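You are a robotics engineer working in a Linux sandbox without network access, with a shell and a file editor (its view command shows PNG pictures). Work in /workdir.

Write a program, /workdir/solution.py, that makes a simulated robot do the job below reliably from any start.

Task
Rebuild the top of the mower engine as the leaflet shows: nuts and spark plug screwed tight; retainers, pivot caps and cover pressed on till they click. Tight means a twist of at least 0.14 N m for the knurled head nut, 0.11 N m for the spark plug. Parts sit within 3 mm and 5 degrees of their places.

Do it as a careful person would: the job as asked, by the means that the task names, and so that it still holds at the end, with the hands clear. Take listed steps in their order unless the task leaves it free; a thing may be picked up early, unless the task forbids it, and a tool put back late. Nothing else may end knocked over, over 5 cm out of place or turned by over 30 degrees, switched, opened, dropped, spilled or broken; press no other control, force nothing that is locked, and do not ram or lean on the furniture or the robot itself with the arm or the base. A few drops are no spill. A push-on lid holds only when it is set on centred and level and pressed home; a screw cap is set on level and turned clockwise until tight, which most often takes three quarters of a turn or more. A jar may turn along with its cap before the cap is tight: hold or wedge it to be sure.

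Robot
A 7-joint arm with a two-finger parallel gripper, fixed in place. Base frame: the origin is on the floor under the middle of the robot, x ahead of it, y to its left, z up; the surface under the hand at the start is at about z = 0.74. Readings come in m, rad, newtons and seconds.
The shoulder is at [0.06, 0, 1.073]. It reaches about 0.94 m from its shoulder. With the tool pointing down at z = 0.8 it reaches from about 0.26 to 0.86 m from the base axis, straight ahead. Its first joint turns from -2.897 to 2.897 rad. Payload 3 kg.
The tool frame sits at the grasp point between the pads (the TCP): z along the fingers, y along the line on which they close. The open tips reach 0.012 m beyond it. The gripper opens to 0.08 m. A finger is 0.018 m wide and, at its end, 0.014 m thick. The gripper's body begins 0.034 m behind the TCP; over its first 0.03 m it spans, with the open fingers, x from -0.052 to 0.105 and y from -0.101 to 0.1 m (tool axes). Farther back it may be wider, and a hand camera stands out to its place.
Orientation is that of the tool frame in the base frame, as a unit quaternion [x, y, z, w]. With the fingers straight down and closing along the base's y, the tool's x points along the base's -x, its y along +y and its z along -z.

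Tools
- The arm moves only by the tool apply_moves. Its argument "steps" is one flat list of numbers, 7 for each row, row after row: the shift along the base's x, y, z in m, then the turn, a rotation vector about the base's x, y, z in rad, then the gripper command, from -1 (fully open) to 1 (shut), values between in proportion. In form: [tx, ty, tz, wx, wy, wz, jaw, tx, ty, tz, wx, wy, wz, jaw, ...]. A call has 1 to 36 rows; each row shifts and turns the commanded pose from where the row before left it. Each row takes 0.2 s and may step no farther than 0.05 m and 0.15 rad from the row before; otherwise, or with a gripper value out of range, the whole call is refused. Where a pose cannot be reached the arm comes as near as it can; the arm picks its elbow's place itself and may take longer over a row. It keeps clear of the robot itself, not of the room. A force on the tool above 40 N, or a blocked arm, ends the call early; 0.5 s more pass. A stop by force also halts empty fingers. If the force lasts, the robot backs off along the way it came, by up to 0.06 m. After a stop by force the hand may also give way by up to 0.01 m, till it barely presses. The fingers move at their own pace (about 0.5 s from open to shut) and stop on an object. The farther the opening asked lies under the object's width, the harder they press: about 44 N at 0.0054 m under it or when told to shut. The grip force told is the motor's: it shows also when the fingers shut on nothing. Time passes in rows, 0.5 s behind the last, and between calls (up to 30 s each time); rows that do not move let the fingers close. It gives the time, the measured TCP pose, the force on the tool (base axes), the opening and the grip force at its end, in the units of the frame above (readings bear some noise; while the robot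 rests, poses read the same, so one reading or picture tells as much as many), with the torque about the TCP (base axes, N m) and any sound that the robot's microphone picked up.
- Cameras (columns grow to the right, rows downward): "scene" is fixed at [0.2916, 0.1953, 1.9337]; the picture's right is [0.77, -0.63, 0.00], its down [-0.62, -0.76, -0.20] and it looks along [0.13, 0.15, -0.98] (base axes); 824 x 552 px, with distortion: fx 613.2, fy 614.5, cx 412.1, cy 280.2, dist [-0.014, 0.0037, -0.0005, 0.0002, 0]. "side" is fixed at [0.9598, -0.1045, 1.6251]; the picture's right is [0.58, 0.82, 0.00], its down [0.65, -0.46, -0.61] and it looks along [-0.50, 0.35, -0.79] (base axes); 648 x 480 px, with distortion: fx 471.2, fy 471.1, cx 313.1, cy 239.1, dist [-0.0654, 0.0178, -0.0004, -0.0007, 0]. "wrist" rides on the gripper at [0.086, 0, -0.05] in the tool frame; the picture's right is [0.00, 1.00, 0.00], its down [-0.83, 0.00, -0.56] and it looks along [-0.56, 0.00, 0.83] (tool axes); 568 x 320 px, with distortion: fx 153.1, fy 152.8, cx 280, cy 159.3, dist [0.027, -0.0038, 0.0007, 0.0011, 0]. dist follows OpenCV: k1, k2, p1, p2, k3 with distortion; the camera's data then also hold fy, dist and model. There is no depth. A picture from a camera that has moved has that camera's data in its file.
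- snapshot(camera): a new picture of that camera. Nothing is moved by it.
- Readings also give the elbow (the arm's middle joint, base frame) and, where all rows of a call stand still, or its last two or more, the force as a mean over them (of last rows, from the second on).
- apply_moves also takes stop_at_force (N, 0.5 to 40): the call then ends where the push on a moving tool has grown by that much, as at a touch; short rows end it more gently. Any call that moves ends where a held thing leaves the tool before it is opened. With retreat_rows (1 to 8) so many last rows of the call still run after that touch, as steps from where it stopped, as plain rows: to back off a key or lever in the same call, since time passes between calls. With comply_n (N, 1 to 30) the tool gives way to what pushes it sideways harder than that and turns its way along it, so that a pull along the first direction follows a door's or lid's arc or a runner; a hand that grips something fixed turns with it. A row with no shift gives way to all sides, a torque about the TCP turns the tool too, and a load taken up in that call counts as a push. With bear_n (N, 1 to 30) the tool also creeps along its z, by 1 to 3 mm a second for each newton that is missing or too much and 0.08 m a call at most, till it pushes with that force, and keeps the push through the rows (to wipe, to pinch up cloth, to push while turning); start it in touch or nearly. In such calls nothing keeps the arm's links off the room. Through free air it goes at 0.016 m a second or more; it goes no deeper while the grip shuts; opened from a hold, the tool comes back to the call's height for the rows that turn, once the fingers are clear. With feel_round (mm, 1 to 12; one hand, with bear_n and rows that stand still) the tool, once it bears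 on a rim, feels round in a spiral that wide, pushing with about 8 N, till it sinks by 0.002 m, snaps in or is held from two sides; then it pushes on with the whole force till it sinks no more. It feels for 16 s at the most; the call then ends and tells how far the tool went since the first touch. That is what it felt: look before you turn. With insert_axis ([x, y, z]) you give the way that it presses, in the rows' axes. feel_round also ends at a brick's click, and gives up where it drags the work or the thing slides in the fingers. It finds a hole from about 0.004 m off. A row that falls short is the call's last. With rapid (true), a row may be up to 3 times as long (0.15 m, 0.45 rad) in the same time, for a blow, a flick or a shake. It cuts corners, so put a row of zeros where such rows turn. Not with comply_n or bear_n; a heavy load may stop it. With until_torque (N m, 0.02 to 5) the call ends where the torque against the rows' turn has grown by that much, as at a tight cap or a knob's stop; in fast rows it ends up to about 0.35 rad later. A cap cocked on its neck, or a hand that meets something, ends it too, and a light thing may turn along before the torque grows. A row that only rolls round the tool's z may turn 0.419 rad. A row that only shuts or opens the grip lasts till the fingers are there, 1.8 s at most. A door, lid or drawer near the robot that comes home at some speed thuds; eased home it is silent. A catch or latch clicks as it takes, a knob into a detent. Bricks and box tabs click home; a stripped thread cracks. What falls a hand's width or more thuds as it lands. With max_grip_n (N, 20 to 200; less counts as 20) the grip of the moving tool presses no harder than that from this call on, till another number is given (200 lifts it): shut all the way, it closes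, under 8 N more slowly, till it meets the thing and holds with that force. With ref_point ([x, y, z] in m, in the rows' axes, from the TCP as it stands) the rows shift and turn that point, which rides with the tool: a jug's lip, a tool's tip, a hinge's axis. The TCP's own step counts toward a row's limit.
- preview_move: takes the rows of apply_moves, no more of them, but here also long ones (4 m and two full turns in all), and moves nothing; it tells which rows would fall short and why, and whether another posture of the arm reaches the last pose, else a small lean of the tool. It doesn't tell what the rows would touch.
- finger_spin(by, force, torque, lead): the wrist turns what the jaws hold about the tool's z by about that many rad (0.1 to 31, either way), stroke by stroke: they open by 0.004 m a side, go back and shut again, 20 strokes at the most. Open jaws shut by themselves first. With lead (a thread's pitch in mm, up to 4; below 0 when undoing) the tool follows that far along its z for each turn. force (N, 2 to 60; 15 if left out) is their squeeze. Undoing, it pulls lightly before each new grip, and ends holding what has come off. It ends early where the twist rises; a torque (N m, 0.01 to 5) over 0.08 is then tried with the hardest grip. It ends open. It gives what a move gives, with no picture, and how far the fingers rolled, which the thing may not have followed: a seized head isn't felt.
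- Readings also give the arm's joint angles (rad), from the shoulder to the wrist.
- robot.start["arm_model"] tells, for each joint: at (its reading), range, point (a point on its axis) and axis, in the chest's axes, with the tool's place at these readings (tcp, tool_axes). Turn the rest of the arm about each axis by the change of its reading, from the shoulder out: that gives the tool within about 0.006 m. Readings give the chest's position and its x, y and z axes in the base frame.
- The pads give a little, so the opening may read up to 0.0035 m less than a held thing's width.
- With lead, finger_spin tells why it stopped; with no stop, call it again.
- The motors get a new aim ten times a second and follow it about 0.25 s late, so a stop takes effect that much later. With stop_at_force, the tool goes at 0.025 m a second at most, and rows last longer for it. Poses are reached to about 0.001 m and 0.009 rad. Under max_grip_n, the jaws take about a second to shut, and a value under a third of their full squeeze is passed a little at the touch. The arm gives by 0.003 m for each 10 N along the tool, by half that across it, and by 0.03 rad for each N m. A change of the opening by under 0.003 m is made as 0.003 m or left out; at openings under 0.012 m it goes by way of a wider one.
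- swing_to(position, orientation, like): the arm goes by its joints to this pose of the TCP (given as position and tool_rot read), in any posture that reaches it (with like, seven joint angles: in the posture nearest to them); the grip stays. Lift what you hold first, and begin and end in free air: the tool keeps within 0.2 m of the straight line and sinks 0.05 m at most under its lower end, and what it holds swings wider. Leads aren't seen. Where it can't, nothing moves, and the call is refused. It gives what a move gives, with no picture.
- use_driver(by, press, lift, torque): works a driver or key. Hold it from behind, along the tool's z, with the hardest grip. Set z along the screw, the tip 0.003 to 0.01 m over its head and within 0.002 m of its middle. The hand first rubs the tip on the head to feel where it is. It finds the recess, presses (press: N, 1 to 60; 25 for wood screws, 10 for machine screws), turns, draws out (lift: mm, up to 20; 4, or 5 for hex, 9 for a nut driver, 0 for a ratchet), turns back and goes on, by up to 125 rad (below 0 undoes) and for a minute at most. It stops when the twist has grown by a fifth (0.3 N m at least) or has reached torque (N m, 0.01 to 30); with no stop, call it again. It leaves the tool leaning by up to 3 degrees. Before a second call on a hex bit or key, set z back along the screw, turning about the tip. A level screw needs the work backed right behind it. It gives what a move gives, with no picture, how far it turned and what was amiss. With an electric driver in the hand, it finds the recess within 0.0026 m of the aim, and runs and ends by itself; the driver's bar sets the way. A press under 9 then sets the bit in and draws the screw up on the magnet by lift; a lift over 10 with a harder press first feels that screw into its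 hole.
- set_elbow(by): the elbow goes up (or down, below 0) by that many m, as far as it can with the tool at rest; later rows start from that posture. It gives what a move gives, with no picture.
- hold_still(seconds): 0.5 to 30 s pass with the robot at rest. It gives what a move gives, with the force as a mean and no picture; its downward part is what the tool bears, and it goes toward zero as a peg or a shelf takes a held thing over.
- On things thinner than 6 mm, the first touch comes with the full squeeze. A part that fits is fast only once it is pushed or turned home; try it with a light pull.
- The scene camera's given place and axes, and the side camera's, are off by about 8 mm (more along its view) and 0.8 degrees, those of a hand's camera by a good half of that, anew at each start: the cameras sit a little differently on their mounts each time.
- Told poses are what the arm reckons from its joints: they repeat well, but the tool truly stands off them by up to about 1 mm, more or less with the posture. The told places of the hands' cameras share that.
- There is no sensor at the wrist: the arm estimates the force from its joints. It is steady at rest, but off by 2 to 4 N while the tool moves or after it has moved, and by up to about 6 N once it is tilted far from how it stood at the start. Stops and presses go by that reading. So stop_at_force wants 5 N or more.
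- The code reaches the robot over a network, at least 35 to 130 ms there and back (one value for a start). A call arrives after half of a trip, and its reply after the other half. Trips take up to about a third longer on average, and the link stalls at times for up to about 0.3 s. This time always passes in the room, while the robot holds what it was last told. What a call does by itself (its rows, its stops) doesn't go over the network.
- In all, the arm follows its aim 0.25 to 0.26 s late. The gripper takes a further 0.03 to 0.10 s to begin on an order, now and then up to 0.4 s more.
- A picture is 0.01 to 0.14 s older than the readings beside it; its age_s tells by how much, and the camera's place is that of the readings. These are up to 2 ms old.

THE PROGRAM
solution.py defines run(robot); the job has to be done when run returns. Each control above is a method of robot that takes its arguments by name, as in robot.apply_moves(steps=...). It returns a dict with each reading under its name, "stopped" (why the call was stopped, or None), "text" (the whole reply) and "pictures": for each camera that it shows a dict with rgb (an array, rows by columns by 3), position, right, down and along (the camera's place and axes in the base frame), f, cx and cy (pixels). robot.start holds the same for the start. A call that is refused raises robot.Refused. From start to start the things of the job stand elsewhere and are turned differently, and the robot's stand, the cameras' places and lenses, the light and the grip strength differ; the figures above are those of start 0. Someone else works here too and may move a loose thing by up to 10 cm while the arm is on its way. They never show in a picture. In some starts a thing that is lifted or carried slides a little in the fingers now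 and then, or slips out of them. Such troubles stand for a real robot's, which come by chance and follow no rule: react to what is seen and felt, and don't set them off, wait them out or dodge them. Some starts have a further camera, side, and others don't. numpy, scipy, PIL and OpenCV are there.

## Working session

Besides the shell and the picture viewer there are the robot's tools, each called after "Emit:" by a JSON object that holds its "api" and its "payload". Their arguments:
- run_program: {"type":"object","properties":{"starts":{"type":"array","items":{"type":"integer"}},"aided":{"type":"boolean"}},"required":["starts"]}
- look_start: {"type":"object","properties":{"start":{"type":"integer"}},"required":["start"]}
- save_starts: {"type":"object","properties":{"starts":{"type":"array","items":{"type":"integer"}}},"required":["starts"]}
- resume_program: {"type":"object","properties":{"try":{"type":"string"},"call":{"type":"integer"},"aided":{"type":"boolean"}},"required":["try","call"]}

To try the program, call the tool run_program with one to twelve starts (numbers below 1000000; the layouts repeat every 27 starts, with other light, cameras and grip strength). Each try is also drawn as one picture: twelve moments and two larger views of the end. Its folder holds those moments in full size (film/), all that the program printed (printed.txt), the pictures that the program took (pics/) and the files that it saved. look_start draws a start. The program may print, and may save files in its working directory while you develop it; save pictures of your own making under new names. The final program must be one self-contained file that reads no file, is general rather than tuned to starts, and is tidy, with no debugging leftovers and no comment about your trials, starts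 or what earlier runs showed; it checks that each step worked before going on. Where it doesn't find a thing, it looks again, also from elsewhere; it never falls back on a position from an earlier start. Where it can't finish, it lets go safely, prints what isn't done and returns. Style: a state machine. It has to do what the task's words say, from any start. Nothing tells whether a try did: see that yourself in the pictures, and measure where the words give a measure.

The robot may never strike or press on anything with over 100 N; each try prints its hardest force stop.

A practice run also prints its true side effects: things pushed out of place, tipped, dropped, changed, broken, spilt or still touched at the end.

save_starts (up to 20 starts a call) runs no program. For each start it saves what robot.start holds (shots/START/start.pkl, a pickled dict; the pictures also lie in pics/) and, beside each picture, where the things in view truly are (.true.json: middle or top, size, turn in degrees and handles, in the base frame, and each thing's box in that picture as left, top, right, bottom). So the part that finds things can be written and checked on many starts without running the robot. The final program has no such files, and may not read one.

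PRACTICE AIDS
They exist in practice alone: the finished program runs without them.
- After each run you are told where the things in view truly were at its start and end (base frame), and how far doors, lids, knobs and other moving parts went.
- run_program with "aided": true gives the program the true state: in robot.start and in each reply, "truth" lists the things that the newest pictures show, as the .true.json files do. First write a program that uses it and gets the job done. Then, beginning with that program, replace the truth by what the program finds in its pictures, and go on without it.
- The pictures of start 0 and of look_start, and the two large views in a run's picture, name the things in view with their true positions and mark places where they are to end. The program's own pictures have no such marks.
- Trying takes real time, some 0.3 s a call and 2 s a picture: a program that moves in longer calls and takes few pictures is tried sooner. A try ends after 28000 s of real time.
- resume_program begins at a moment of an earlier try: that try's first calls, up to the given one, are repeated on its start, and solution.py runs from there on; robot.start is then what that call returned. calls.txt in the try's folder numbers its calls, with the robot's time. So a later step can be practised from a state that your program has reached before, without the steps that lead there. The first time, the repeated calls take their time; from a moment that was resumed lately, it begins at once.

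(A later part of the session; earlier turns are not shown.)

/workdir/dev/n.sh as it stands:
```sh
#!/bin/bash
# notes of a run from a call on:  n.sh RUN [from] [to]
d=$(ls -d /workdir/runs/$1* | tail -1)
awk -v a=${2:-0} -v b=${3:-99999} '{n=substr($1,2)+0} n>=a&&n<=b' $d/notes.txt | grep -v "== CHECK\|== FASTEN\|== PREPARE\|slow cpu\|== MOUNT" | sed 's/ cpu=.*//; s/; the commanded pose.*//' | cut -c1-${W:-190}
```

```bash
cd /workdir; cat src/c_view.py src/d_fit.py; cat dev/devkit.py
```

```text
# ------------------------------------------------------------------------------------------------
# Pictures
# ------------------------------------------------------------------------------------------------

class View:
    """One picture with its lens and place. mount is the camera's offset from its told place."""

    def __init__(self, picture, mount=None, hand=None, gap=80.0):
        self.rgb = np.asarray(picture["rgb"], np.float32)
        self.height, self.width = self.rgb.shape[:2]
        self.focal = np.array([picture["f"], picture.get("fy", picture["f"])])
        self.centre = np.array([picture["cx"], picture["cy"]])
        self.lens = np.array(picture.get("dist", np.zeros(5)), float)
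        axes = np.transpose([picture[k] for k in ("right", "down", "along")])
        self.told = Pose(picture["position"], Rotation.from_matrix(axes).as_matrix())
        self.mount = np.zeros(6) if mount is None else mount
        self.hand, self.gap = hand, gap
        self.widest = 1.08 * np.linalg.norm([self.width, self.height] / self.focal) / 2
        self.cache = {}

    @property
    def camera(self):
        return self.told @ Pose(self.mount[:3], turn(self.mount[3:], 1))

    def pixels(self, points, camera=None):
        """Where the points show; those outside the lens's field go far off the picture."""
        d = (camera or self.camera).local(points)
        xy = d[..., :2] / np.maximum(d[..., 2:], 1e-3)
        r = np.sum(xy * xy, -1, keepdims=True)
        outside = r > self.widest ** 2
        r = np.minimum(r, self.widest ** 2)
        k1, k2, p1, p2, k3 = self.lens
        bent = (xy * (1 + r * (k1 + r * (k2 + r * k3)) + 2 * xy[..., :1] * p2 + 2 * xy[..., 1:] * p1)
                + r * [p2, p1])
        return np.where(outside, xy / np.maximum(1, abs(xy).max(-1, keepdims=True) / 20), bent) * self.focal + self.centre

    def rays(self, pixels):
        matrix = np.array([[self.focal[0], 0, self.centre[0]], [0, self.focal[1], self.centre[1]],
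                           [0, 0, 1]])
        xy = cv2.undistortPoints(np.asarray(pixels, float).reshape(-1, 1, 2), matrix, self.lens)
        return unit(np.c_[xy[:, 0], np.ones(len(xy))] @ self.camera.R.T)

    def on_plane(self, pixels, z):
        rays, eye = self.rays(pixels), self.camera.p
        return eye + rays * ((z - eye[2]) / np.minimum(rays[:, 2:], -1e-3))

    def sample(self, image, pixels, border=0.0):
        at = np.asarray(pixels, np.float32)
        flat = at.reshape(-1, at.shape[-2] if at.ndim > 2 else 1, 2)
        got = cv2.remap(image, flat, None, cv2.INTER_LINEAR, borderValue=(border,) * 4)
        return got.reshape(at.shape[:-1] + image.shape[2:])

    def paint(self, mask, points, value=0.0, grow=0):
        """Fills the outline of a convex set of points."""
        a, b = np.triu_indices(len(points), 1)
        share = np.linspace(0, 1, 9)[:, None, None]
        points = (points[a] * share + points[b] * (1 - share)).reshape(-1, 3)
        points = points[self.camera.local(points)[:, 2] > 5]
        if len(points) > 2:
            hull = cv2.convexHull(np.int32(self.pixels(points) * 16))
            cv2.fillConvexPoly(mask, hull, value, shift=4)
            if grow:
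                cv2.polylines(mask, [hull], True, value, 2 * grow, shift=4)

    @property
    def open(self):
        """1 where the picture shows the room, 0 at its border and on the robot's own fingers."""
        if "open" not in self.cache:
            mask = np.zeros((self.height, self.width), np.float32)
            mask[3:-3, 3:-3] = 1
            if self.hand is not None:
                for side, piece in itertools.product((-1, 1), FINGER_OUTLINE):
                    corners = (piece + [0, self.gap / 2, 0]) * [1, side, 1]
                    self.paint(mask, self.hand.points(corners), grow=1)
                mask[int(self.pixels(self.hand(24, 0, -34))[1]) - 6:] = 0
            self.cache["open"] = mask
        return self.cache["open"]

    @property
    def tint(self):
        """Redness, blueness and lightness as logarithms, zero for the table's wood."""
        if "tint" not in self.cache:
            r, g, b = np.moveaxis(np.log(self.rgb + 6), 2, 0)
            tint = np.dstack([r - g, b - g, (r + g) / 2])
            wood = (tint[..., 0] > 0.12) & (tint[..., 0] < 0.35) & (tint[..., 1] < -0.33)
            base = np.median(tint[wood], axis=0) if wood.mean() > 0.02 else (0.22, -0.43, 5.1)
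            self.cache["tint"] = (tint - base).astype(np.float32)
        return self.cache["tint"]

    def coloured(self, *names):
        """1 where the nearest of the COLOURS is one of these."""
        if "colour" not in self.cache:
            self.cache["colour"] = np.argmin([np.sum(((self.tint - tint) * [1, 1, 0.3]) ** 2, -1)
                                              for tint in COLOURS.values()], 0)
        return np.float32([name in names for name in COLOURS])[self.cache["colour"]]

    def clear_of(self, solids):
        """Like open, but also 0 where one of the solids stands in the way."""
        mask = self.open.copy()
        for solid in solids:
            self.paint(mask, solid.corners(), grow=1)
        return mask

    def without(self, solids):
        """The same picture, with what these solids cover left out."""
        view = copy(self)
        view.cache = dict(self.cache, open=self.clear_of(solids))
        return view


COLOURS = {"wood": (0, 0, 0), "shade": (0.02, -0.02, -0.6), "pale": (-0.04, 0.16, 0.05),
           "grey": (-0.2, 0.36, 0), "black": (-0.16, 0.35, -1.2), "blue": (-0.32, 0.72, -1.1),
           "brass": (0.08, -0.5, -0.3), "copper": (0.36, -0.2, -0.35), "red": (0.5, 0.06, -0.45)}


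FINGER_OUTLINE = [box_points((-9.5, 0, -7), (9.5, 14.5, 12.5)),
                  np.vstack([box_points((-10, 7, -7), (10, 15, -6)),
                             box_points((-11, 12, -36), (11, 28, -34))])]


class Sheet:
    """A square grid of points on a level plane, on which pictures are laid out from above."""

    def __init__(self, views, middle, half, step, hiding=()):
        self.views, self.middle, self.step = views, np.array(middle, float), step
        self.size = 2 * int(half / step) + 1
        self.points = self.point(*np.indices((self.size, self.size)))
        self.layers = []
        for view in views:
            pixels = view.pixels(self.points)
            distance = np.linalg.norm(self.points - view.camera.p, axis=-1)
            steep = (view.camera.p[2] - self.middle[2]) / distance
            weight = view.sample(view.clear_of(hiding), pixels) * (steep > 0.4) / distance ** 3
            self.layers.append((view, pixels, np.float32(weight)))
        self.weight = sum(weight for _, _, weight in self.layers)
        self.seen = np.float32(self.weight > 0)

    def point(self, i, j):
        offset = np.stack(np.broadcast_arrays(i - self.size // 2, j - self.size // 2, 0), -1)
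        return self.middle + offset * self.step * MM

    def blend(self, image_of):
        return sum(view.sample(image_of(view), pixels) * weight
                   for view, pixels, weight in self.layers) / (self.weight + 1e-9)

    def share(self, *colours):
        return self.blend(lambda view: view.coloured(*colours))

    def mean(self, image, stencil):
        """The mean of the image under the stencil at each cell, and how much of it is in sight."""
        stencil = np.float32(stencil) / np.sum(stencil)
        seen = cv2.filter2D(self.seen, -1, stencil, borderType=cv2.BORDER_CONSTANT)
        return cv2.filter2D(image, -1, stencil, borderType=cv2.BORDER_CONSTANT) / (seen + 1e-3), seen

    def offsets(self, reach):
        """Offsets (mm) of the cells of a stencil from its middle."""
        cells = np.arange(-int(reach / self.step) - 1, int(reach / self.step) + 2) * self.step
        return np.stack(np.meshgrid(cells, cells, [0.0], indexing="ij"), -1)[:, :, 0]


# ------------------------------------------------------------------------------------------------
# Fitting a drawing to pictures. A drawing is a function of the eye's place in the part's frame. It
# gives rows of point, outward direction, tangent and sign (+1: lighter outside, 0: any contrast).
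# ------------------------------------------------------------------------------------------------

def edge_rows(points, outward, tangent, sign):
    points = np.atleast_2d(points)
    return np.column_stack([points, np.broadcast_to(outward, points.shape),
                            np.broadcast_to(tangent, points.shape), np.full(len(points), sign)])


def ring(x, y, z, radius, count=24):
    angle = np.arange(count) * 2 * np.pi / count
    return np.c_[x + radius * np.cos(angle), y + radius * np.sin(angle), np.full(count, z)]


def circle(x, y, z, radius, count, sign):
    outward = ring(0, 0, 0, 1, count)
    return edge_rows(ring(x, y, z, radius, count), outward, np.cross(UP, outward), sign)


def line(a, b, outward, count, sign):
    share = (np.arange(count)[:, None] + 0.5) / count
    return edge_rows(a + share * np.subtract(b, a), outward, unit(np.subtract(b, a)), sign)


def frame(x0, x1, y0, y1, z, corner, count, sign=0):
    """The straight parts of a rectangle's outline."""
    return np.vstack([line((x0 + corner, y0, z), (x1 - corner, y0, z), (0, -1, 0), count, sign),
                      line((x0 + corner, y1, z), (x1 - corner, y1, z), (0, 1, 0), count, sign),
                      line((x0, y0 + corner, z), (x0, y1 - corner, z), (-1, 0, 0), count, sign),
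                      line((x1, y0 + corner, z), (x1, y1 - corner, z), (1, 0, 0), count, sign)])


def rounded(x0, x1, y0, y1, z, corner, count):
    """A rectangle's whole outline with its round corners."""
    arcs = circle(0, 0, z, corner, 16, 0)[np.arange(16) % 4 > 0]
    arcs[:, :2] += np.where(arcs[:, :2] > 0, [x1 - corner, y1 - corner], [x0 + corner, y0 + corner])
    return np.vstack([frame(x0, x1, y0, y1, z, corner, count), arcs])


def flanks(x, y, radius, bottom, top, eye, count):
    """The two side edges of an upright cylinder."""
    toward = np.arctan2(eye[1] - y, eye[0] - x)
    spread = np.arccos(min(radius / np.hypot(eye[0] - x, eye[1] - y), 0.99))
    return np.vstack([line((x, y, bottom) + radius * out, (x, y, top) + radius * out, out, count, 0)
                      for out in (heading(toward - spread), heading(toward + spread))])


def turned(*profile):
    """Points on a solid of revolution round z, from (radius, z) pairs."""
    return np.vstack([ring(0, 0, z, radius) for radius, z in profile])


def slab(x0, x1, y0, y1, z0, z1, corner):
    """Points on a box with rounded upright edges."""
    return np.vstack([ring(x, y, z, corner, 16) for x in (x0 + corner, x1 - corner)
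                      for y in (y0 + corner, y1 - corner) for z in (z0, z1)])


def outline(bodies, eye, spacing, sign=0):
    """The silhouette of a union of convex bodies, each given as points."""
    ahead = unit(np.vstack(bodies).mean(0) - eye)
    across = unit(np.cross(ahead, np.eye(3)[np.argmin(abs(ahead))]))
    basis = np.c_[across, np.cross(ahead, across)]

    def flat(points):
        return np.float32(1000 * ((points - eye) @ basis) / ((points - eye) @ ahead)[:, None])

    hulls = [body[cv2.convexHull(flat(body), returnPoints=False)[:, 0]] for body in bodies]
    rows = []
    for hull in hulls:
        steps = np.roll(hull, -1, 0) - hull
        ends = np.cumsum(np.linalg.norm(np.cross(steps, unit(hull - eye)), axis=1)) + 1e-9
        along = np.arange(spacing / 2, ends[-1], spacing)
        k = np.searchsorted(ends, along)
        points = hull[k] + steps[k] * (1 - (ends[k] - along) / np.diff(ends, prepend=0)[k])[:, None]
        outward = unit(np.cross(steps[k], points - eye))
        outward *= np.sign(np.sum(outward * (points - hull.mean(0)), 1))[:, None]
        free = np.ones(len(points), bool)
        for other in (flat(h) for h in hulls if h is not hull):
            free &= [cv2.pointPolygonTest(other, tuple(map(float, q)), False) < 0
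                     for q in flat(points + 0.5 * outward)]
        rows.append(edge_rows(points, outward, unit(steps[k]), sign)[free])
    return np.vstack(rows)


def edge_normals(view, pose, rows, camera=None):
    """Each row's pixel and the outward direction of its edge in the picture."""
    at, out, along = view.pixels(pose.points(np.stack(
        [rows[:, :3], rows[:, :3] + 0.1 * rows[:, 3:6], rows[:, :3] + 0.1 * rows[:, 6:9]])), camera)
    normal = unit((along - at)[:, ::-1] * [-1, 1])
    return at, normal * np.sign(np.sum((out - at) * normal, 1))[:, None]


def edge_strength(change, sign):
    return np.where(sign == 0, np.linalg.norm(change, axis=-1) / 1.73, change.mean(-1) * sign)


def find_edges(view, pose, rows, reach, camera):
    """The strongest edge within reach (pixels) of each row: pixel, normal and weight."""
    at, normal = edge_normals(view, pose, rows, camera)
    offsets = np.arange(-reach - 1.5, reach + 1.51, 0.25)
    probes = at[:, None] + offsets[:, None] * normal[:, None]
    profile = view.sample(view.rgb, probes)
    slope = ndimage.gaussian_filter1d(profile, 1.8, axis=1, order=1)[:, 5:-5] * 4
    strength = edge_strength(slope, rows[:, 9:]) * 100 / (profile.mean((1, 2))[:, None] + 30)
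    k = np.argmax(strength * (1 - 0.3 * (offsets[5:-5] / reach) ** 2), 1)
    k = np.clip(k, 1, strength.shape[1] - 2)
    a, b, c = (strength[np.arange(len(k)), k + i] for i in (-1, 0, 1))
    shift = offsets[5:-5][k] + 0.25 * np.clip(0.5 * (a - c) / np.minimum(a - 2 * b + c, -1e-6), -2, 2)
    seen = view.sample(view.open, probes[:, [5, len(offsets) // 2, -6]]).min(1) > 0.99
    found = seen & (b > 2) & (b > 0.97 * np.maximum(a, c))
    return at + normal * shift[:, None], normal, found * np.minimum(b / 9, 1), seen


def contrast(view, poses, rows, colour=""):
    """How well the picture shows the drawing's edges, and its colour inside them, at many poses."""
    sides = np.stack([rows[:, :3] - rows[:, 3:6] * 2, rows[:, :3] + rows[:, 3:6] * 2])
    at = view.pixels(np.array([pose.points(sides) for pose in poses]))
    inner, outer = np.moveaxis(view.sample(view.rgb, at), 1, 0)
    own = view.sample(view.coloured(colour), at)
    strength = edge_strength(outer - inner, rows[:, 9]) / ((outer + inner).mean(-1) / 2 + 30)
    return np.mean((np.clip(strength / 0.2, -0.5, 1) + own[:, 0] - own[:, 1])
                   * view.sample(view.open, at).min(1), 1)


FLAT = (0.02, 0.02, 0, 0, 0, 0.3)
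FLAT_ANY_HEIGHT = (0.02, 0.02, 0.02, 0, 0, 0.3)
FREE = (0.02, 0.02, 0.02, 0.2, 0.2, 0.3)
ROUND = (0.02, 0.02, 0, 0, 0, 0)


@dataclass
class Fit:
    pose: Pose
    match: float    # share of the edges in sight that lie where the drawing has them
    seen: float     # share of the drawing that is in sight
    mount: np.ndarray


def fit(views, drawing, pose, freedom, reaches=(5, 3, 2, 1.5), axes=np.eye(3), calibrate=False):
    """Moves pose till the drawing lies on the pictures' edges.

    freedom is how far it is expected to shift along and turn about the given axes (0: not at
    all). With calibrate the offset of the camera on its mount is found along with it.
    """
    count = len(views)
    spread = np.r_[freedom, np.full(6, 0.01 * calibrate), np.tile(np.repeat([3e-4, 6e-4], 3), count)]
    spread = np.maximum(spread, 1e-8)
    x = np.zeros(len(spread))

    def placed(x):
        return Pose(pose.p + axes @ x[:3], turn(axes @ x[3:6], 1) @ pose.R)

    def camera(x, i):
        offset = views[i].mount + x[6:12] + x[12 + 6 * i:18 + 6 * i]
        return views[i].told @ Pose(offset[:3], turn(offset[3:], 1))

    def misses(x, i):
        at, normal = edges[i][:2]
        return np.sum((views[i].pixels(placed(x).points(rows[i][:, :3]), camera(x, i)) - at) * normal, 1)

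    for reach in reaches:
        rows = [drawing(placed(x).local(view.camera.p)) for view in views]
        edges = [find_edges(view, placed(x), rows[i], reach, camera(x, i))
                 for i, view in enumerate(views)]
        slopes = []
        for i in range(count):
            here, slope = misses(x, i), np.zeros((len(rows[i]), len(x)))
            for j in np.flatnonzero(spread[:6] > 1e-8).tolist() + list(range(6, 12)):
                slope[:, j] = (misses(x + 1e-6 * np.eye(len(x))[j], i) - here) / 1e-6
            slope[:, 12 + 6 * i:18 + 6 * i] = slope[:, 6:12]
            slopes.append(slope)
        slope, trust = np.vstack(slopes), np.concatenate([e[2] for e in edges])
        miss = np.concatenate([misses(x, i) for i in range(count)])
        for width in np.array([1, 0.7, 0.5, 0.35, 0.35]) * reach:
            weight = trust / (1 + (miss / width) ** 2) ** 2 / 0.35 ** 2
            step = -np.linalg.solve(slope.T @ (slope * weight[:, None]) + np.diag(spread ** -2.0),
                                    slope.T @ (weight * miss) + x / spread ** 2)
            x, miss = x + step, miss + slope @ step
    seen = np.concatenate([e[3] for e in edges])
    return Fit(placed(x), np.sum((abs(miss) < 0.7) & (trust > 0)) / max(seen.sum(), 1), seen.mean(),
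               views[0].mount + x[6:12])


import signal,pickle,os,glob,io,time,traceback,numpy as np,enum,sys
G=None; R=None; LOG=None
def fmt(v):
    if isinstance(v,(bool,np.bool_)): return str(int(v))
    if isinstance(v,np.ndarray): return '('+','.join(fmt(x) for x in v.ravel())+')'
    if isinstance(v,(float,np.floating)): return ('%.2f'%v if abs(v)<2 else '%.1f'%v)
    return str(v)
def note(*a,**k):
    line=' '.join([str(x) for x in a]+[f'{n}={fmt(v)}' for n,v in k.items()])
    if LOG: LOG.write(f'[{R.n} v{R.count-1} t{R.last["time"]:.0f}] '+line+'\n'); LOG.flush()
    else: print(line)
def lookup(name): return G[name]
def member(cls,name): return G[cls][name]
def stepn(k): return G['STEPS'][k]
def robot(): return R
def kindn(name): return next(v for v in G.values() if isinstance(v,G['Kind']) and v.name==name)
def none(): return None
class P(pickle.Pickler):
    def reducer_override(s,o):
        if isinstance(o,type) and G.get(o.__name__) is o: return lookup,(o.__name__,)
        if isinstance(o,enum.Enum): return member,(type(o).__name__,o.name)
        if isinstance(o,G['Kind']): return kindn,(o.name,)
        if isinstance(o,G['Step']): return stepn,(G['STEPS'].index(o),)
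        if isinstance(o,Rec): return robot,()
        if isinstance(o,G['View']): return none,()
        if isinstance(o,G['Sheet']):
            import copy; d={k:v for k,v in o.__dict__.items() if k in('middle','step','size')}
            return sheet,(d,)
        if isinstance(o,G['Table']): return table,({k:(np.float16(v) if k=='inland' else v) for k,v in o.__dict__.items()},)
        return NotImplemented
def sheet(d):
    s=object.__new__(G['Sheet']); s.__dict__.update(d); s.points=s.point(*np.indices((s.size,s.size))); return s
def table(d):
    s=object.__new__(G['Table']); s.__dict__.update(d); s.inland=np.float64(s.inland); return s
def key(r): return '%.1f_%.4f_%.4f'%(r['time'],r['position'][0],r['position'][2])
def checkpoint(job):
    if R is None: return
    os.makedirs('ck',exist_ok=True)
    with open('ck/%04d_%s.pkl'%(R.n,job.state.name),'wb') as f: P(f).dump(job)
    note('==',job.state.name,job.steps[0].kind.name if job.steps else '',cpu=time.process_time()-R.cpu0,wall=time.time()-R.t0)
class Rec:
    def __init__(s,robot):
        s.r=robot; s.start=robot.start; s.Refused=robot.Refused; s.last={k:v for k,v in robot.start.items() if k!='pictures'}; s.n=0
        s.f=open('views.pkl','wb'); s.count=0; s.c=open('trace.txt','w'); s.t0=time.time(); s.cpu0=time.process_time(); s.job=None; s.cpu1=s.cpu0
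    def __getattr__(s,name):
        f=getattr(s.r,name)
        def call(**kw):
            cpu=time.process_time()-s.cpu1
            if cpu>6: note('slow',cpu=cpu,effort=s.job and s.job.chain.effort)
            signal.setitimer(signal.ITIMER_VIRTUAL,200)
            out=f(**kw); s.n+=1; s.cpu1=time.process_time()
            if name=='snapshot':
                j=s.job; fr=sys._getframe(); tag=[]
                while fr: tag.append(fr.f_code.co_name); fr=fr.f_back
                ctx=j and dict(mount=j.arm.mount,deck=j.deck and (j.deck.p,j.deck.R),load=j.load and (j.load.kind.name,j.load.pose.p,j.load.pose.R),step=len(j.steps),
                    things=[(t.kind.name,t.pose.p,t.pose.R,t in j.mounted) for t in j.things])
                pickle.dump((' '.join(tag[2:6]),dict(s.last,truth=out.get('truth'),call=s.n,ctx=ctx),dict(out['pictures'][kw['camera']])),s.f); s.f.flush(); s.count+=1
            else:
                s.last={k:v for k,v in out.items() if k not in('pictures','truth')}
                x={k:v for k,v in s.last.items() if k not in KNOWN and v is not None}
                s.c.write(f"{s.n} {name} n{len(kw.get('steps',[]))//7} {({k:v for k,v in kw.items() if k not in('steps','position','orientation','like')}) or ''} t{out['time']} p{out['position']} F{out['ft_force']} T{out['wrist_torque']} g{out['finger_gap']} {out['grip_force']} q{out['joint angles']} {x or ''}\n"); s.c.flush()
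                odd={k:v for k,v in x.items() if not(k.startswith('stopped') and ('as much as' in str(v) or 'as much as' in k))}
                odd.pop('the tool went since the first touch',None)
                if odd: note('!!',str(odd)[:260])
            return out
        return call
KNOWN=('text','time','position','tool_rot','ft_force','wrist_torque','finger_gap','grip_force','joint angles','elbow','chest position','chest axes','mean force','stops so far',"joints allow a turn about the tool's z of")
def run(robot):
    global R,LOG
    R=Rec(robot); LOG=open('notes.txt','w')
    if robot.start['time']>0:
        path=open('/workdir/tmp/resume.txt').read().strip()
        job=pickle.load(open(path,'rb')); R.n=int(os.path.basename(path)[:4]); job.arm.robot=R
        if abs(np.array(robot.start['position'])-job.arm.pose.p).max()>.002: print('RESUME MISMATCH',robot.start['position'],job.arm.pose.p); return
    else: job=G['Job'](R)
    R.job=job; job.chain.effort=0
    if os.path.exists('/workdir/tmp/hook.py'): G['job']=job; exec(open('/workdir/tmp/hook.py').read(),G)
    job.run()
```

```bash
cd /workdir; dev/n.sh 050_start6 | grep -v "stall\|== FETCH" | head -170
```

```text
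[1 v0 t0] == LOCATE gasket
[17 v6 t31] calibrate match=0.91 mount=(-1.52,2.5,8.5,-1.79,9.0,-8.6) z=899.1
[20 v6 t39] deck touch above=1.20 z=900.3
[20 v6 t39] calibrate match=0.91 mount=(-1.68,3.1,7.5,-1.17,9.9,-10.1) z=900.3
[21 v6 t40] == SURVEY gasket
[45 v13 t80] relocate rocker at=(-427.8,62.0,-160.0)
[49 v14 t103] sight rocker match=0.94 seen=1.00 share=0.78 moved=0.78
[57 v14 t114] grip rocker gap=15.2 force=42.6 miss=(0.00,0.00,0.30) cost=0.00
[71 v16 t142] sight gasket match=0.89 seen=1.00 share=0.73 moved=0.40
[71 v16 t142] offset left=(-34.5,0.00,0.00) yaw=0.00
[76 v16 t149] gasket touch above=0.40
[80 v17 t157] measure gasket match=0.93 seen=1.00 at=(-6.7,0.10,1.18) turn=(0.00,-4.3,0.65)
[80 v17 t157] measure gasket's stand match=0.78 seen=0.61 at=(-0.90,-1.65,0.00) turn=(0.00,0.00,0.02)
[80 v17 t157] offset left=(6.0,-1.76,0.00) yaw=0.63
[87 v18 t168] measure gasket match=0.90 seen=1.00 at=(-0.76,0.41,-0.18) turn=(0.09,4.5,-0.24)
[87 v18 t168] measure gasket's stand match=0.81 seen=0.62 at=(0.06,0.23,0.00) turn=(0.00,0.00,0.01)
[87 v18 t168] offset left=(0.81,-1.94,0.00) yaw=0.38
[94 v19 t184] leaning slant=0.00 match=0.87 seen=0.97 edge=(0.14,38.1,2.0) turn=(-0.53,50.8,0.60) foot=(35.0,10.2,-9.1)
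[96 v19 t187] pinch gap=0.70
[101 v20 t197] load gasket match=0.43 seen=0.74 slide=13.8
[103 v20 t202] gasket stop x=0 y=0 above=27.4
[107 v20 t207] gasket stop x=1.20 y=0.00 above=43.3
[109 v20 t210] gasket stop x=0.60 y=1.04 above=42.2
[118 v21 t228] inspect gasket match=0.73 seen=1.00 at=(-0.34,-0.13,0.00) yaw=0.15 share=0.67
[122 v22 t239] sight head match=0.80 seen=1.00 share=0.83 moved=1.59
[127 v22 t247] grip head gap=59.9 force=42.3 miss=(-0.27,-0.00,0.00) cost=0.00
[132 v23 t257] load head match=0.75 seen=0.72 slide=-0.71
[134 v23 t264] lower above=0.10 off=(-0.55,-0.10) force=(-1.70,-1.10,-4.3)
[138 v24 t268] inspect head match=0.67 seen=1.00 at=(0.78,0.78,0.00) yaw=0.42 share=0.84
[138 v24 t268] head match=0.67 seen=1.00 at=(0.76,0.76,35.5) yaw=0.52
[142 v25 t276] sight nut match=0.78 seen=1.00 share=0.71 moved=2.6
[146 v25 t283] grip nut gap=16.6 force=43.1 miss=(0.10,0.00,-0.40) cost=0.00
[151 v26 t296] load nut match=0.79 seen=0.63 slide=0.59
[153 v26 t300] lower above=8.6 off=(1.00,-0.87) force=(0.30,0.10,2.5)
[154 v26 t301] lower above=8.6 off=(1.01,-0.77) force=(0.40,0.10,2.6)
[157 v26 t309] pull risen=0.00 force=(3.8,7.6,-6.1)
[251 v26 t457] !! {'stopped': 'stopped in row 5: the torque grew by the amount asked
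[255 v26 t462] !! {'stopped': 'stopped in row 3: the torque grew by the amount asked
[259 v26 t466] !! {'stopped': 'stopped in row 3: the torque grew by the amount asked
[262 v27 t469] inspect nut match=0.92 seen=1.00 at=(-0.51,-0.24,0.00) yaw=-1.95 share=0.80
[266 v28 t477] sight nut match=0.87 seen=1.00 share=0.91 moved=0.81
[272 v28 t486] grip nut gap=16.3 force=42.9 miss=(0.34,-0.00,0.00) cost=0.00
[277 v29 t496] load nut match=0.82 seen=0.59 slide=-0.69
[279 v29 t499] lower above=7.7 off=(0.07,-0.47) force=(-0.20,0.30,1.50)
[280 v29 t501] lower above=7.7 off=(0.07,-0.47) force=(-0.20,0.10,2.1)
[283 v29 t510] pull risen=0.00 force=(2.2,6.0,-7.7)
[338 v29 t615] !! {'stopped': 'stopped in row 4: the torque grew by the amount asked
[342 v29 t620] !! {'stopped': 'stopped in row 3: the torque grew by the amount asked
[346 v29 t624] !! {'stopped': 'stopped in row 3: the torque grew by the amount asked
[349 v30 t627] inspect nut match=0.86 seen=1.00 at=(0.38,-0.01,0.00) yaw=-3.3 share=0.81
[353 v31 t635] sight nut match=0.89 seen=1.00 share=0.91 moved=2.2
[359 v31 t644] grip nut gap=16.6 force=42.9 miss=(0.05,-0.00,0.10) cost=0.00
[364 v32 t653] load nut match=0.87 seen=0.62 slide=-0.91
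[367 v32 t658] lower above=7.9 off=(0.26,0.06) force=(0.40,-1.30,3.0)
[368 v32 t660] lower above=7.8 off=(0.38,-0.01) force=(0.40,-1.30,3.1)
[371 v32 t668] pull risen=0.00 force=(1.27,1.34,-6.3)
[463 v32 t813] !! {'stopped': 'stopped in row 3: the torque grew by the amount asked
[467 v32 t818] !! {'stopped': 'stopped in row 2: the torque grew by the amount asked
[471 v32 t822] !! {'stopped': 'stopped in row 3: the torque grew by the amount asked
[474 v33 t825] inspect nut match=0.84 seen=1.00 at=(0.36,0.49,0.00) yaw=-14.1 share=0.81
[474 v33 t825] relocate nut at=(52.2,-117.1,-160.0)
[478 v34 t839] sight nut match=0.52 seen=1.00 share=0.82 moved=2.4
[482 v34 t845] grip nut gap=16.3 force=42.3 miss=(-0.18,0.00,-0.23) cost=20.0
[495 v35 t870] sight nut match=0.78 seen=1.00 share=0.89 moved=1.94
[501 v35 t879] grip nut gap=16.3 force=42.7 miss=(0.07,-0.00,-0.40) cost=0.00
[506 v36 t888] load nut match=0.82 seen=0.58 slide=-0.75
[508 v36 t892] lower above=7.5 off=(-0.13,-1.05) force=(-2.0,4.3,1.60)
[509 v36 t893] lower above=7.5 off=(-0.03,-1.06) force=(-2.2,4.0,1.90)
[512 v36 t902] pull risen=0.00 force=(2.6,11.9,-8.5)
[530 v36 t937] !! {'stopped': 'stopped in row 9: the torque grew by the amount asked
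[570 v36 t1012] !! {'stopped': 'stopped in row 4: the torque grew by the amount asked
[574 v36 t1017] !! {'stopped': 'stopped in row 3: the torque grew by the amount asked
[578 v36 t1022] !! {'stopped': 'stopped in row 3: the torque grew by the amount asked
[581 v37 t1025] inspect nut match=0.86 seen=1.00 at=(0.28,-0.61,0.00) yaw=6.1 share=0.83
[585 v38 t1032] sight spark plug match=0.69 seen=1.00 share=0.88 moved=5.5
[592 v38 t1042] grip spark plug gap=10.7 force=43.4 miss=(-0.15,-0.00,-0.47) cost=0
[597 v39 t1053] load spark plug match=0.56 seen=0.62 slide=-0.32
[597 v39 t1053] head match=0.74 seen=0.45 at=(0.95,0.76,35.3) yaw=0.70
[599 v39 t1058] lower above=4.0 off=(-4.0,0.27) force=(-1.50,-0.20,1.00)
[600 v39 t1059] lower above=4.0 off=(-3.9,0.17) force=(-1.50,-0.60,-0.20)
[603 v39 t1065] pull risen=0.00 force=(-1.30,2.3,-6.5)
[608 v40 t1073] head match=0.66 seen=0.28 at=(-0.96,0.20,35.1) yaw=0.67
[690 v40 t1199] !! {'stopped': 'stopped in row 4: the torque grew by the amount asked
[694 v40 t1203] !! {'stopped': 'stopped in row 3: the torque grew by the amount asked
[698 v40 t1208] !! {'stopped': 'stopped in row 3: the torque grew by the amount asked
[701 v41 t1210] inspect spark plug match=0.65 seen=1.00 at=(-0.13,-1.30,0.00) yaw=-15.6 share=0.93
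[705 v42 t1217] sight spring match=1.00 seen=1.00 share=0.99 moved=2.2
[711 v42 t1226] grip spring gap=19.6 force=43.1 miss=(0.16,-0.00,-0.50) cost=0.00
[716 v43 t1235] load spring match=1.00 seen=0.54 slide=-0.38
[716 v43 t1235] head match=0.54 seen=0.38 at=(0.87,0.36,35.7) yaw=0.38
[720 v43 t1245] lower above=-0.10 off=(-0.40,0.45) force=(-0.90,0.20,0.30)
[723 v44 t1248] inspect spring match=0.84 seen=1.00 at=(0.71,-0.31,0.00) yaw=-3.5 share=0.80
[727 v45 t1254] sight spring match=1.00 seen=1.00 share=0.99 moved=0.85
[732 v45 t1262] grip spring gap=19.2 force=43.5 miss=(0.06,0.00,-0.40) cost=0.00
[737 v46 t1271] load spring match=1.00 seen=0.54 slide=-0.48
[737 v46 t1271] head match=0.80 seen=0.34 at=(0.99,-1.60,35.6) yaw=0.10
[741 v46 t1280] lower above=-0.40 off=(-0.91,-0.81) force=(-0.30,0.10,1.80)
[744 v47 t1283] inspect spring match=0.76 seen=1.00 at=(0.81,-0.92,0.00) yaw=9.0 share=0.89
[748 v48 t1292] sight retainer match=0.84 seen=1.00 share=0.74 moved=2.2
[754 v48 t1301] grip retainer gap=18.9 force=43.2 miss=(-0.72,0.00,0.30) cost=0.00
[759 v49 t1311] load retainer match=0.62 seen=0.68 slide=-0.28
[759 v49 t1311] head match=0.70 seen=0.29 at=(0.73,-3.0,35.9) yaw=0.56
[763 v49 t1317] lower above=8.7 off=(-0.26,0.88) force=(-0.80,1.40,1.30)
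[764 v49 t1319] lower above=9.1 off=(-0.36,0.38) force=(-0.80,1.30,0.20)
[765 v49 t1322] !! {'stopped': 'stopped in row 10: it sank and bears again, or is held from two sides
[765 v49 t1322] feel above=-1.30 off=(-0.97,2.4,1.30) clicked=1
[765 v49 t1322] pressed above=-1.30 clicked=1 force=(-0.72,2.6,9.0)
[769 v50 t1327] inspect retainer match=0.66 seen=1.00 at=(0.93,1.36,0.00) yaw=18.7 share=0.79
[773 v51 t1334] sight retainer match=0.88 seen=1.00 share=0.71 moved=0.88
[780 v51 t1344] grip retainer gap=19.2 force=42.8 miss=(-0.07,0.00,-0.20) cost=0.00
[785 v52 t1353] load retainer match=0.67 seen=0.68 slide=0.06
[785 v52 t1353] head match=0.81 seen=0.30 at=(0.69,-1.84,35.6) yaw=0.13
[788 v52 t1359] lower above=9.6 off=(0.15,-0.19) force=(-0.20,-1.30,2.6)
[789 v52 t1360] lower above=9.6 off=(0.05,-0.29) force=(-0.20,-1.10,2.0)
[790 v52 t1364] !! {'stopped': 'stopped in row 10: it sank and bears again, or is held from two sides
[790 v52 t1364] feel above=-0.40 off=(-1.84,-2.1,0.40) clicked=1
[790 v52 t1364] pressed above=-0.40 clicked=1 force=(-0.26,-1.39,10.0)
[794 v53 t1368] inspect retainer match=0.75 seen=1.00 at=(0.97,-2.0,0.00) yaw=-5.4 share=0.82
[798 v54 t1376] sight push rod match=0.96 seen=1.00 share=1.00 moved=4.3
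[802 v54 t1382] grip push rod gap=4.8 force=43.1 miss=(0.27,0.00,0.21) cost=0.00
[808 v55 t1393] load push rod match=0.88 seen=0.90 slide=15.5
[808 v55 t1393] head match=0.60 seen=0.34 at=(0.82,0.79,35.6) yaw=0.35
[810 v55 t1399] lower above=80.1 off=(0.00,-0.12) force=(0.30,-1.90,1.00)
[811 v55 t1400] lower above=79.5 off=(0.65,-0.61) force=(-0.40,-2.3,0.70)
[811 v55 t1400] == RECOVER push rod
[814 v56 t1404] load push rod match=0.85 seen=0.93 slide=5.7
[814 v56 t1404] head match=0.66 seen=0.34 at=(0.72,0.45,35.6) yaw=0.27
[817 v56 t1418] lower above=-6.9 off=(0.46,0.02) force=(-1.91,-0.37,1.80)
[820 v57 t1422] inspect push rod match=0.57 seen=1.00 at=(1.69,-0.54,0.00) yaw=-1.99 share=0.00
[824 v58 t1429] sight push rod match=0.87 seen=1.00 share=1.00 moved=5.4
[828 v58 t1435] grip push rod gap=4.8 force=43.8 miss=(-0.06,0.00,-0.00) cost=0.00
[834 v59 t1445] load push rod match=0.92 seen=0.90 slide=14.6
[834 v59 t1445] head match=0.66 seen=0.31 at=(1.30,0.94,35.7) yaw=0.43
[838 v59 t1453] lower above=80.7 off=(-0.02,-0.10) force=(-1.10,0.20,1.50)
[839 v59 t1454] lower above=80.4 off=(-0.16,-0.10) force=(-0.70,0.30,0.40)
[839 v59 t1454] == RECOVER push rod
[842 v60 t1459] load push rod match=0.92 seen=0.93 slide=4.8
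[842 v60 t1459] head match=0.69 seen=0.31 at=(1.12,1.13,35.6) yaw=0.98
[844 v60 t1466] lower above=75.7 off=(0.16,-0.51) force=(0.20,1.10,1.50)
[846 v60 t1474] lower above=-6.3 off=(0.31,-0.51) force=(0.76,0.31,0.55)
[849 v61 t1478] inspect push rod match=0.45 seen=1.00 at=(2.4,-6.4,0.00) yaw=-1.78 share=0.00
[853 v62 t1485] sight rocker match=0.97 seen=1.00 share=0.73 moved=0.52
[857 v62 t1491] grip rocker gap=15.2 force=43.0 miss=(0.38,-0.00,0.00) cost=0.00
[862 v63 t1503] load rocker match=0.29 seen=0.72 slide=16.3
[862 v63 t1503] head match=0.68 seen=0.25 at=(0.79,3.5,35.7) yaw=0.58
[864 v63 t1508] lower above=-0.30 off=(0.38,-0.07) force=(0.00,0.50,1.60)
[867 v64 t1511] inspect rocker match=0.72 seen=1.00 at=(0.71,-1.08,0.00) yaw=-2.3 share=0.86
[871 v65 t1521] sight rocker match=0.84 seen=1.00 share=0.77 moved=0.49
[877 v65 t1530] grip rocker gap=15.2 force=43.3 miss=(-0.11,0.00,0.00) cost=0.00
[882 v66 t1539] load rocker match=0.80 seen=0.58 slide=-0.16
[882 v66 t1539] head match=0.71 seen=0.17 at=(1.24,1.04,35.6) yaw=0.57
[886 v66 t1547] lower above=-0.20 off=(-0.37,-0.02) force=(0.80,0.10,2.0)
[889 v67 t1550] inspect rocker match=0.75 seen=1.00 at=(0.42,-0.59,0.00) yaw=0.83 share=0.85
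[893 v68 t1558] sight pivot cap match=1.00 seen=1.00 share=0.96 moved=1.07
[899 v68 t1567] grip pivot cap gap=13.3 force=43.0 miss=(0.10,-0.00,-0.30) cost=0.00
[904 v69 t1577] load pivot cap match=0.56 seen=0.75 slide=12.6
[904 v69 t1577] head match=0.62 seen=0.16 at=(1.23,1.50,35.8) yaw=0.51
[906 v69 t1581] lower above=-5.7 off=(-0.03,0.42) force=(-0.71,1.71,0.29)
[907 v69 t1584] !! {'heard': 'snap'}
[907 v69 t1584] pressed above=-12.8 clicked=1 force=(-5.0,-0.94,19.3)
[911 v70 t1589] inspect pivot cap match=0.61 seen=1.00 at=(0.61,0.52,0.00) yaw=-1.52 share=0.96
[911 v70 t1589] relocate pivot cap at=(85.9,140.8,-160.0)
[915 v71 t1597] sight pivot cap match=1.00 seen=1.00 share=0.90 moved=0.50
[921 v71 t1606] grip pivot cap gap=0.00 force=31.2 miss=(0.08,0.00,0.44) cost=9.0
[921 v71 t1606] == RECOVER pivot cap
[923 v71 t1610] relocate pivot cap at=(85.7,140.3,-160.0)
[925 v72 t1611] sight pivot cap match=0.26 seen=1.00 share=0.00 moved=5.8
[933 v74 t1630] sight pivot cap match=0.96 seen=1.00 share=0.96 moved=3.2
[939 v74 t1639] grip pivot cap gap=13.7 force=42.8 miss=(0.56,-0.00,-0.03) cost=9.0
[950 v75 t1662] sight pivot cap match=1.00 seen=1.00 share=0.97 moved=1.05
```

View /workdir/runs/050_start6/film.png

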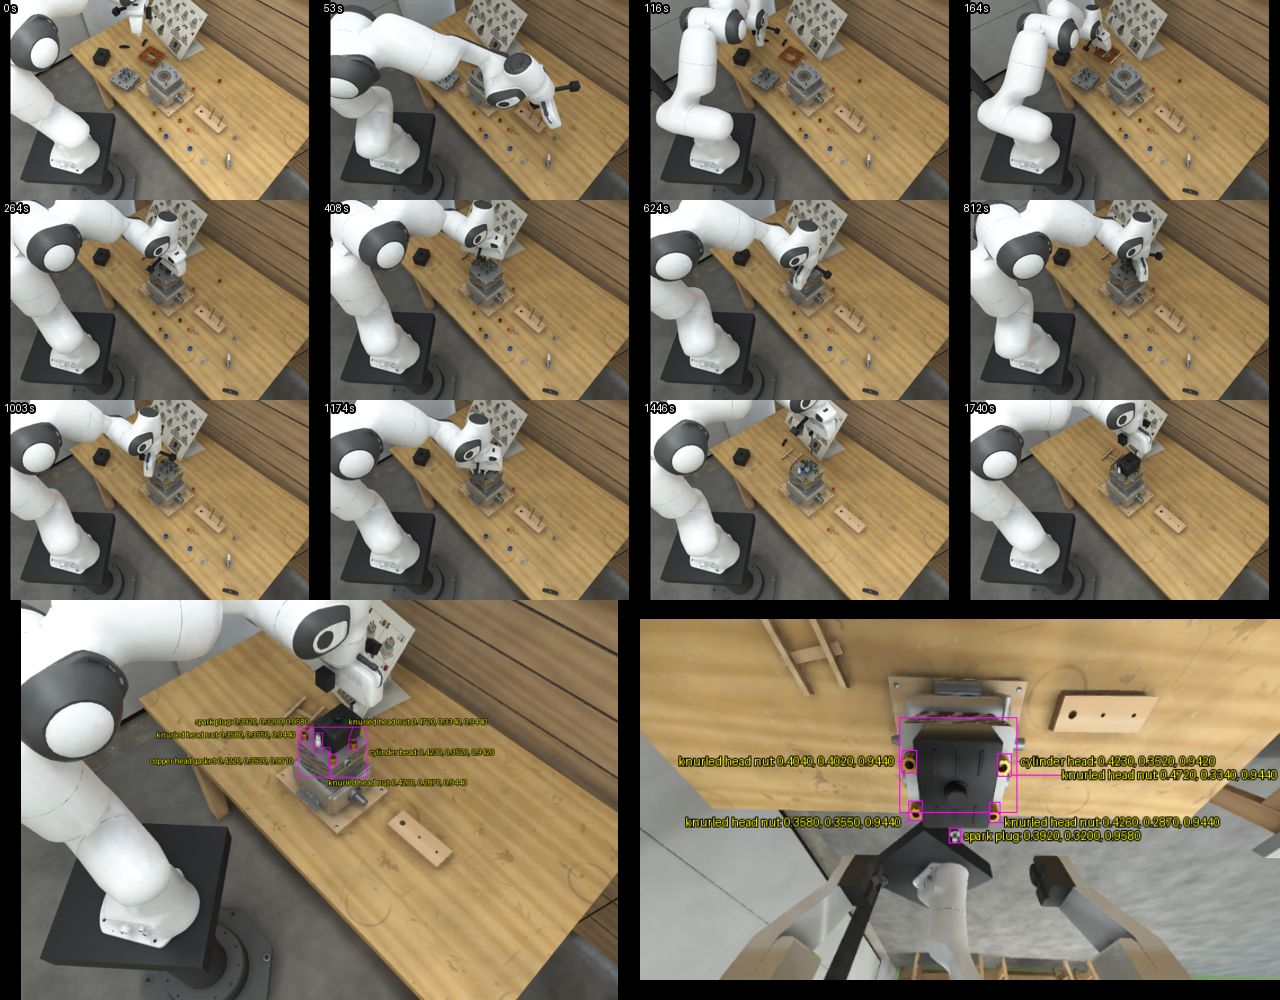

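```bash
cd /workdir; dev/n.sh 050_start6 940 | grep -v "stall\|== FETCH" | head -60; echo; dev/n.sh 050_start3 760 | grep -v "stall" | head -50; echo; dev/n.sh 050_start0 60; echo; dev/n.sh 050_start5 500 | tail -22
```

```text
[950 v75 t1662] sight pivot cap match=1.00 seen=1.00 share=0.97 moved=1.05
[954 v75 t1668] grip pivot cap gap=13.7 force=42.9 miss=(-0.04,-0.00,0.20) cost=0.00
[959 v76 t1679] load pivot cap match=1.00 seen=0.42 slide=-0.48
[959 v76 t1679] head match=0.72 seen=0.18 at=(1.14,1.65,35.8) yaw=0.52
[961 v76 t1684] lower above=1.30 off=(-0.36,-0.48) force=(0.10,-0.20,3.1)
[962 v76 t1686] !! {'heard': 'snap'}
[962 v76 t1686] pressed above=-0.20 clicked=1 force=(-4.4,-3.4,21.6)
[966 v77 t1691] inspect pivot cap match=0.64 seen=1.00 at=(0.56,-0.33,0.00) yaw=6.7 share=0.93
[970 v78 t1699] sight cover match=0.98 seen=1.00 share=0.86 moved=1.21
[977 v78 t1710] grip cover gap=67.0 force=42.3 miss=(-0.27,0.00,0.30) cost=0.00
[982 v79 t1722] load cover match=0.76 seen=0.82 slide=-0.46
[984 v79 t1730] lower above=1.10 off=(0.48,0.07) force=(0.40,1.30,0.70)
[985 v79 t1732] !! {'heard': 'snap'}
[985 v79 t1732] pressed above=0.00 clicked=1 force=(-3.8,-3.0,20.4)
[989 v80 t1738] inspect cover match=0.86 seen=1.00 at=(0.13,-1.43,0.00) yaw=0.16 share=0.83
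[989 v80 t1738] == FINISH 

[763 v49 t1268] sight retainer match=0.81 seen=1.00 share=0.69 moved=1.16
[769 v49 t1277] grip retainer gap=18.6 force=43.0 miss=(-0.15,-0.00,0.30) cost=0.00
[774 v50 t1286] load retainer match=0.70 seen=0.65 slide=0.14
[774 v50 t1286] head match=0.63 seen=0.29 at=(-0.67,0.13,35.7) yaw=0.40
[778 v50 t1293] lower above=1.60 off=(0.02,-0.26) force=(0.30,0.20,1.40)
[779 v50 t1296] !! {'heard': 'snap'}
[779 v50 t1296] pressed above=0.20 clicked=1 force=(-4.3,-5.0,21.1)
[783 v51 t1301] inspect retainer match=0.75 seen=1.00 at=(-0.17,-0.28,0.00) yaw=-5.3 share=0.74
[783 v51 t1301] == FETCH retainer
[783 v51 t1301] relocate retainer at=(222.8,208.5,-160.0)
[787 v52 t1309] sight retainer match=0.81 seen=1.00 share=0.21 moved=1.42
[793 v54 t1324] sight retainer match=0.75 seen=1.00 share=0.28 moved=1.34
[799 v56 t1338] sight retainer match=0.74 seen=1.00 share=0.27 moved=1.21
[805 v58 t1353] sight retainer match=0.74 seen=1.00 share=0.27 moved=1.40
[811 v60 t1368] sight retainer match=0.77 seen=1.00 share=0.23 moved=1.63
[813 v61 t1374] == RECOVER retainer
[815 v61 t1378] == FETCH retainer
[815 v61 t1378] relocate retainer at=(224.5,206.7,-160.0)
[819 v62 t1387] sight retainer match=0.77 seen=1.00 share=0.25 moved=1.30
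[825 v64 t1402] sight retainer match=0.81 seen=1.00 share=0.24 moved=1.43
[831 v66 t1417] sight retainer match=0.77 seen=1.00 share=0.25 moved=1.61
[837 v68 t1432] sight retainer match=0.77 seen=1.00 share=0.26 moved=1.09
[843 v70 t1447] sight retainer match=0.81 seen=1.00 share=0.29 moved=1.53
[845 v71 t1452] == RECOVER retainer
[847 v71 t1456] == SURVEY retainer
[873 v78 t1496] == FETCH retainer
[873 v78 t1496] relocate retainer at=(222.8,208.5,-160.0)
[877 v79 t1510] sight retainer match=0.77 seen=1.00 share=0.26 moved=1.26
[883 v81 t1525] sight retainer match=0.78 seen=1.00 share=0.28 moved=1.60
[889 v83 t1540] sight retainer match=0.81 seen=1.00 share=0.30 moved=1.66
[895 v85 t1555] sight retainer match=0.74 seen=1.00 share=0.27 moved=1.14
[901 v87 t1570] sight retainer match=0.74 seen=1.00 share=0.26 moved=1.56
[903 v88 t1575] == RECOVER retainer
[905 v88 t1579] == FETCH retainer
[905 v88 t1579] relocate retainer at=(222.8,208.5,-160.0)
[909 v89 t1588] sight retainer match=0.74 seen=1.00 share=0.25 moved=1.36
[915 v91 t1603] sight retainer match=0.68 seen=1.00 share=0.27 moved=1.46
[921 v93 t1618] sight retainer match=0.77 seen=1.00 share=0.23 moved=1.64
[927 v95 t1632] sight retainer match=0.81 seen=1.00 share=0.26 moved=1.47
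[933 v97 t1647] sight retainer match=0.77 seen=1.00 share=0.33 moved=1.10
[935 v98 t1652] == RECOVER retainer
[937 v98 t1656] == SURVEY retainer
[963 v105 t1697] == FETCH retainer
[963 v105 t1697] relocate retainer at=(222.8,208.5,-160.0)
[967 v106 t1712] sight retainer match=0.71 seen=1.00 share=0.21 moved=1.55
[973 v108 t1726] sight retainer match=0.77 seen=1.00 share=0.28 moved=1.37
[979 v110 t1741] sight retainer match=0.81 seen=1.00 share=0.28 moved=1.18
[985 v112 t1756] sight retainer match=0.81 seen=1.00 share=0.29 moved=1.76
[991 v114 t1771] sight retainer match=0.81 seen=1.00 share=0.21 moved=1.26
[993 v115 t1776] == RECOVER retainer

[62 v14 t123] == FETCH gasket
[67 v16 t130] sight gasket match=0.88 seen=1.00 share=0.74 moved=0.08
[67 v16 t130] offset left=(-34.5,0.00,0.00) yaw=0.00
[70 v16 t134] gasket touch above=0.30
[74 v17 t142] measure gasket match=0.93 seen=1.00 at=(4.2,0.35,0.62) turn=(-0.03,0.24,0.65)
[74 v17 t142] measure gasket's stand match=0.95 seen=0.36 at=(-4.0,-1.13,0.00) turn=(0.00,0.00,-0.30)
[74 v17 t142] offset left=(-8.1,-1.34,0.00) yaw=0.94
[77 v17 t147] gasket touch above=0.20
[81 v18 t152] measure gasket match=0.91 seen=1.00 at=(0.39,0.18,0.32) turn=(-0.16,-0.28,0.22)
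[81 v18 t152] measure gasket's stand match=0.77 seen=0.58 at=(0.29,-0.48,0.00) turn=(0.00,0.00,0.28)
[81 v18 t152] offset left=(0.31,-0.77,0.00) yaw=0.89
[88 v19 t168] leaning slant=15.0 match=0.81 seen=0.96 edge=(9.4,38.1,6.3) turn=(1.24,48.5,3.4) foot=(42.3,9.2,-9.1)
[90 v19 t171] pinch gap=1.00
[91 v19 t173] == RECOVER gasket
```

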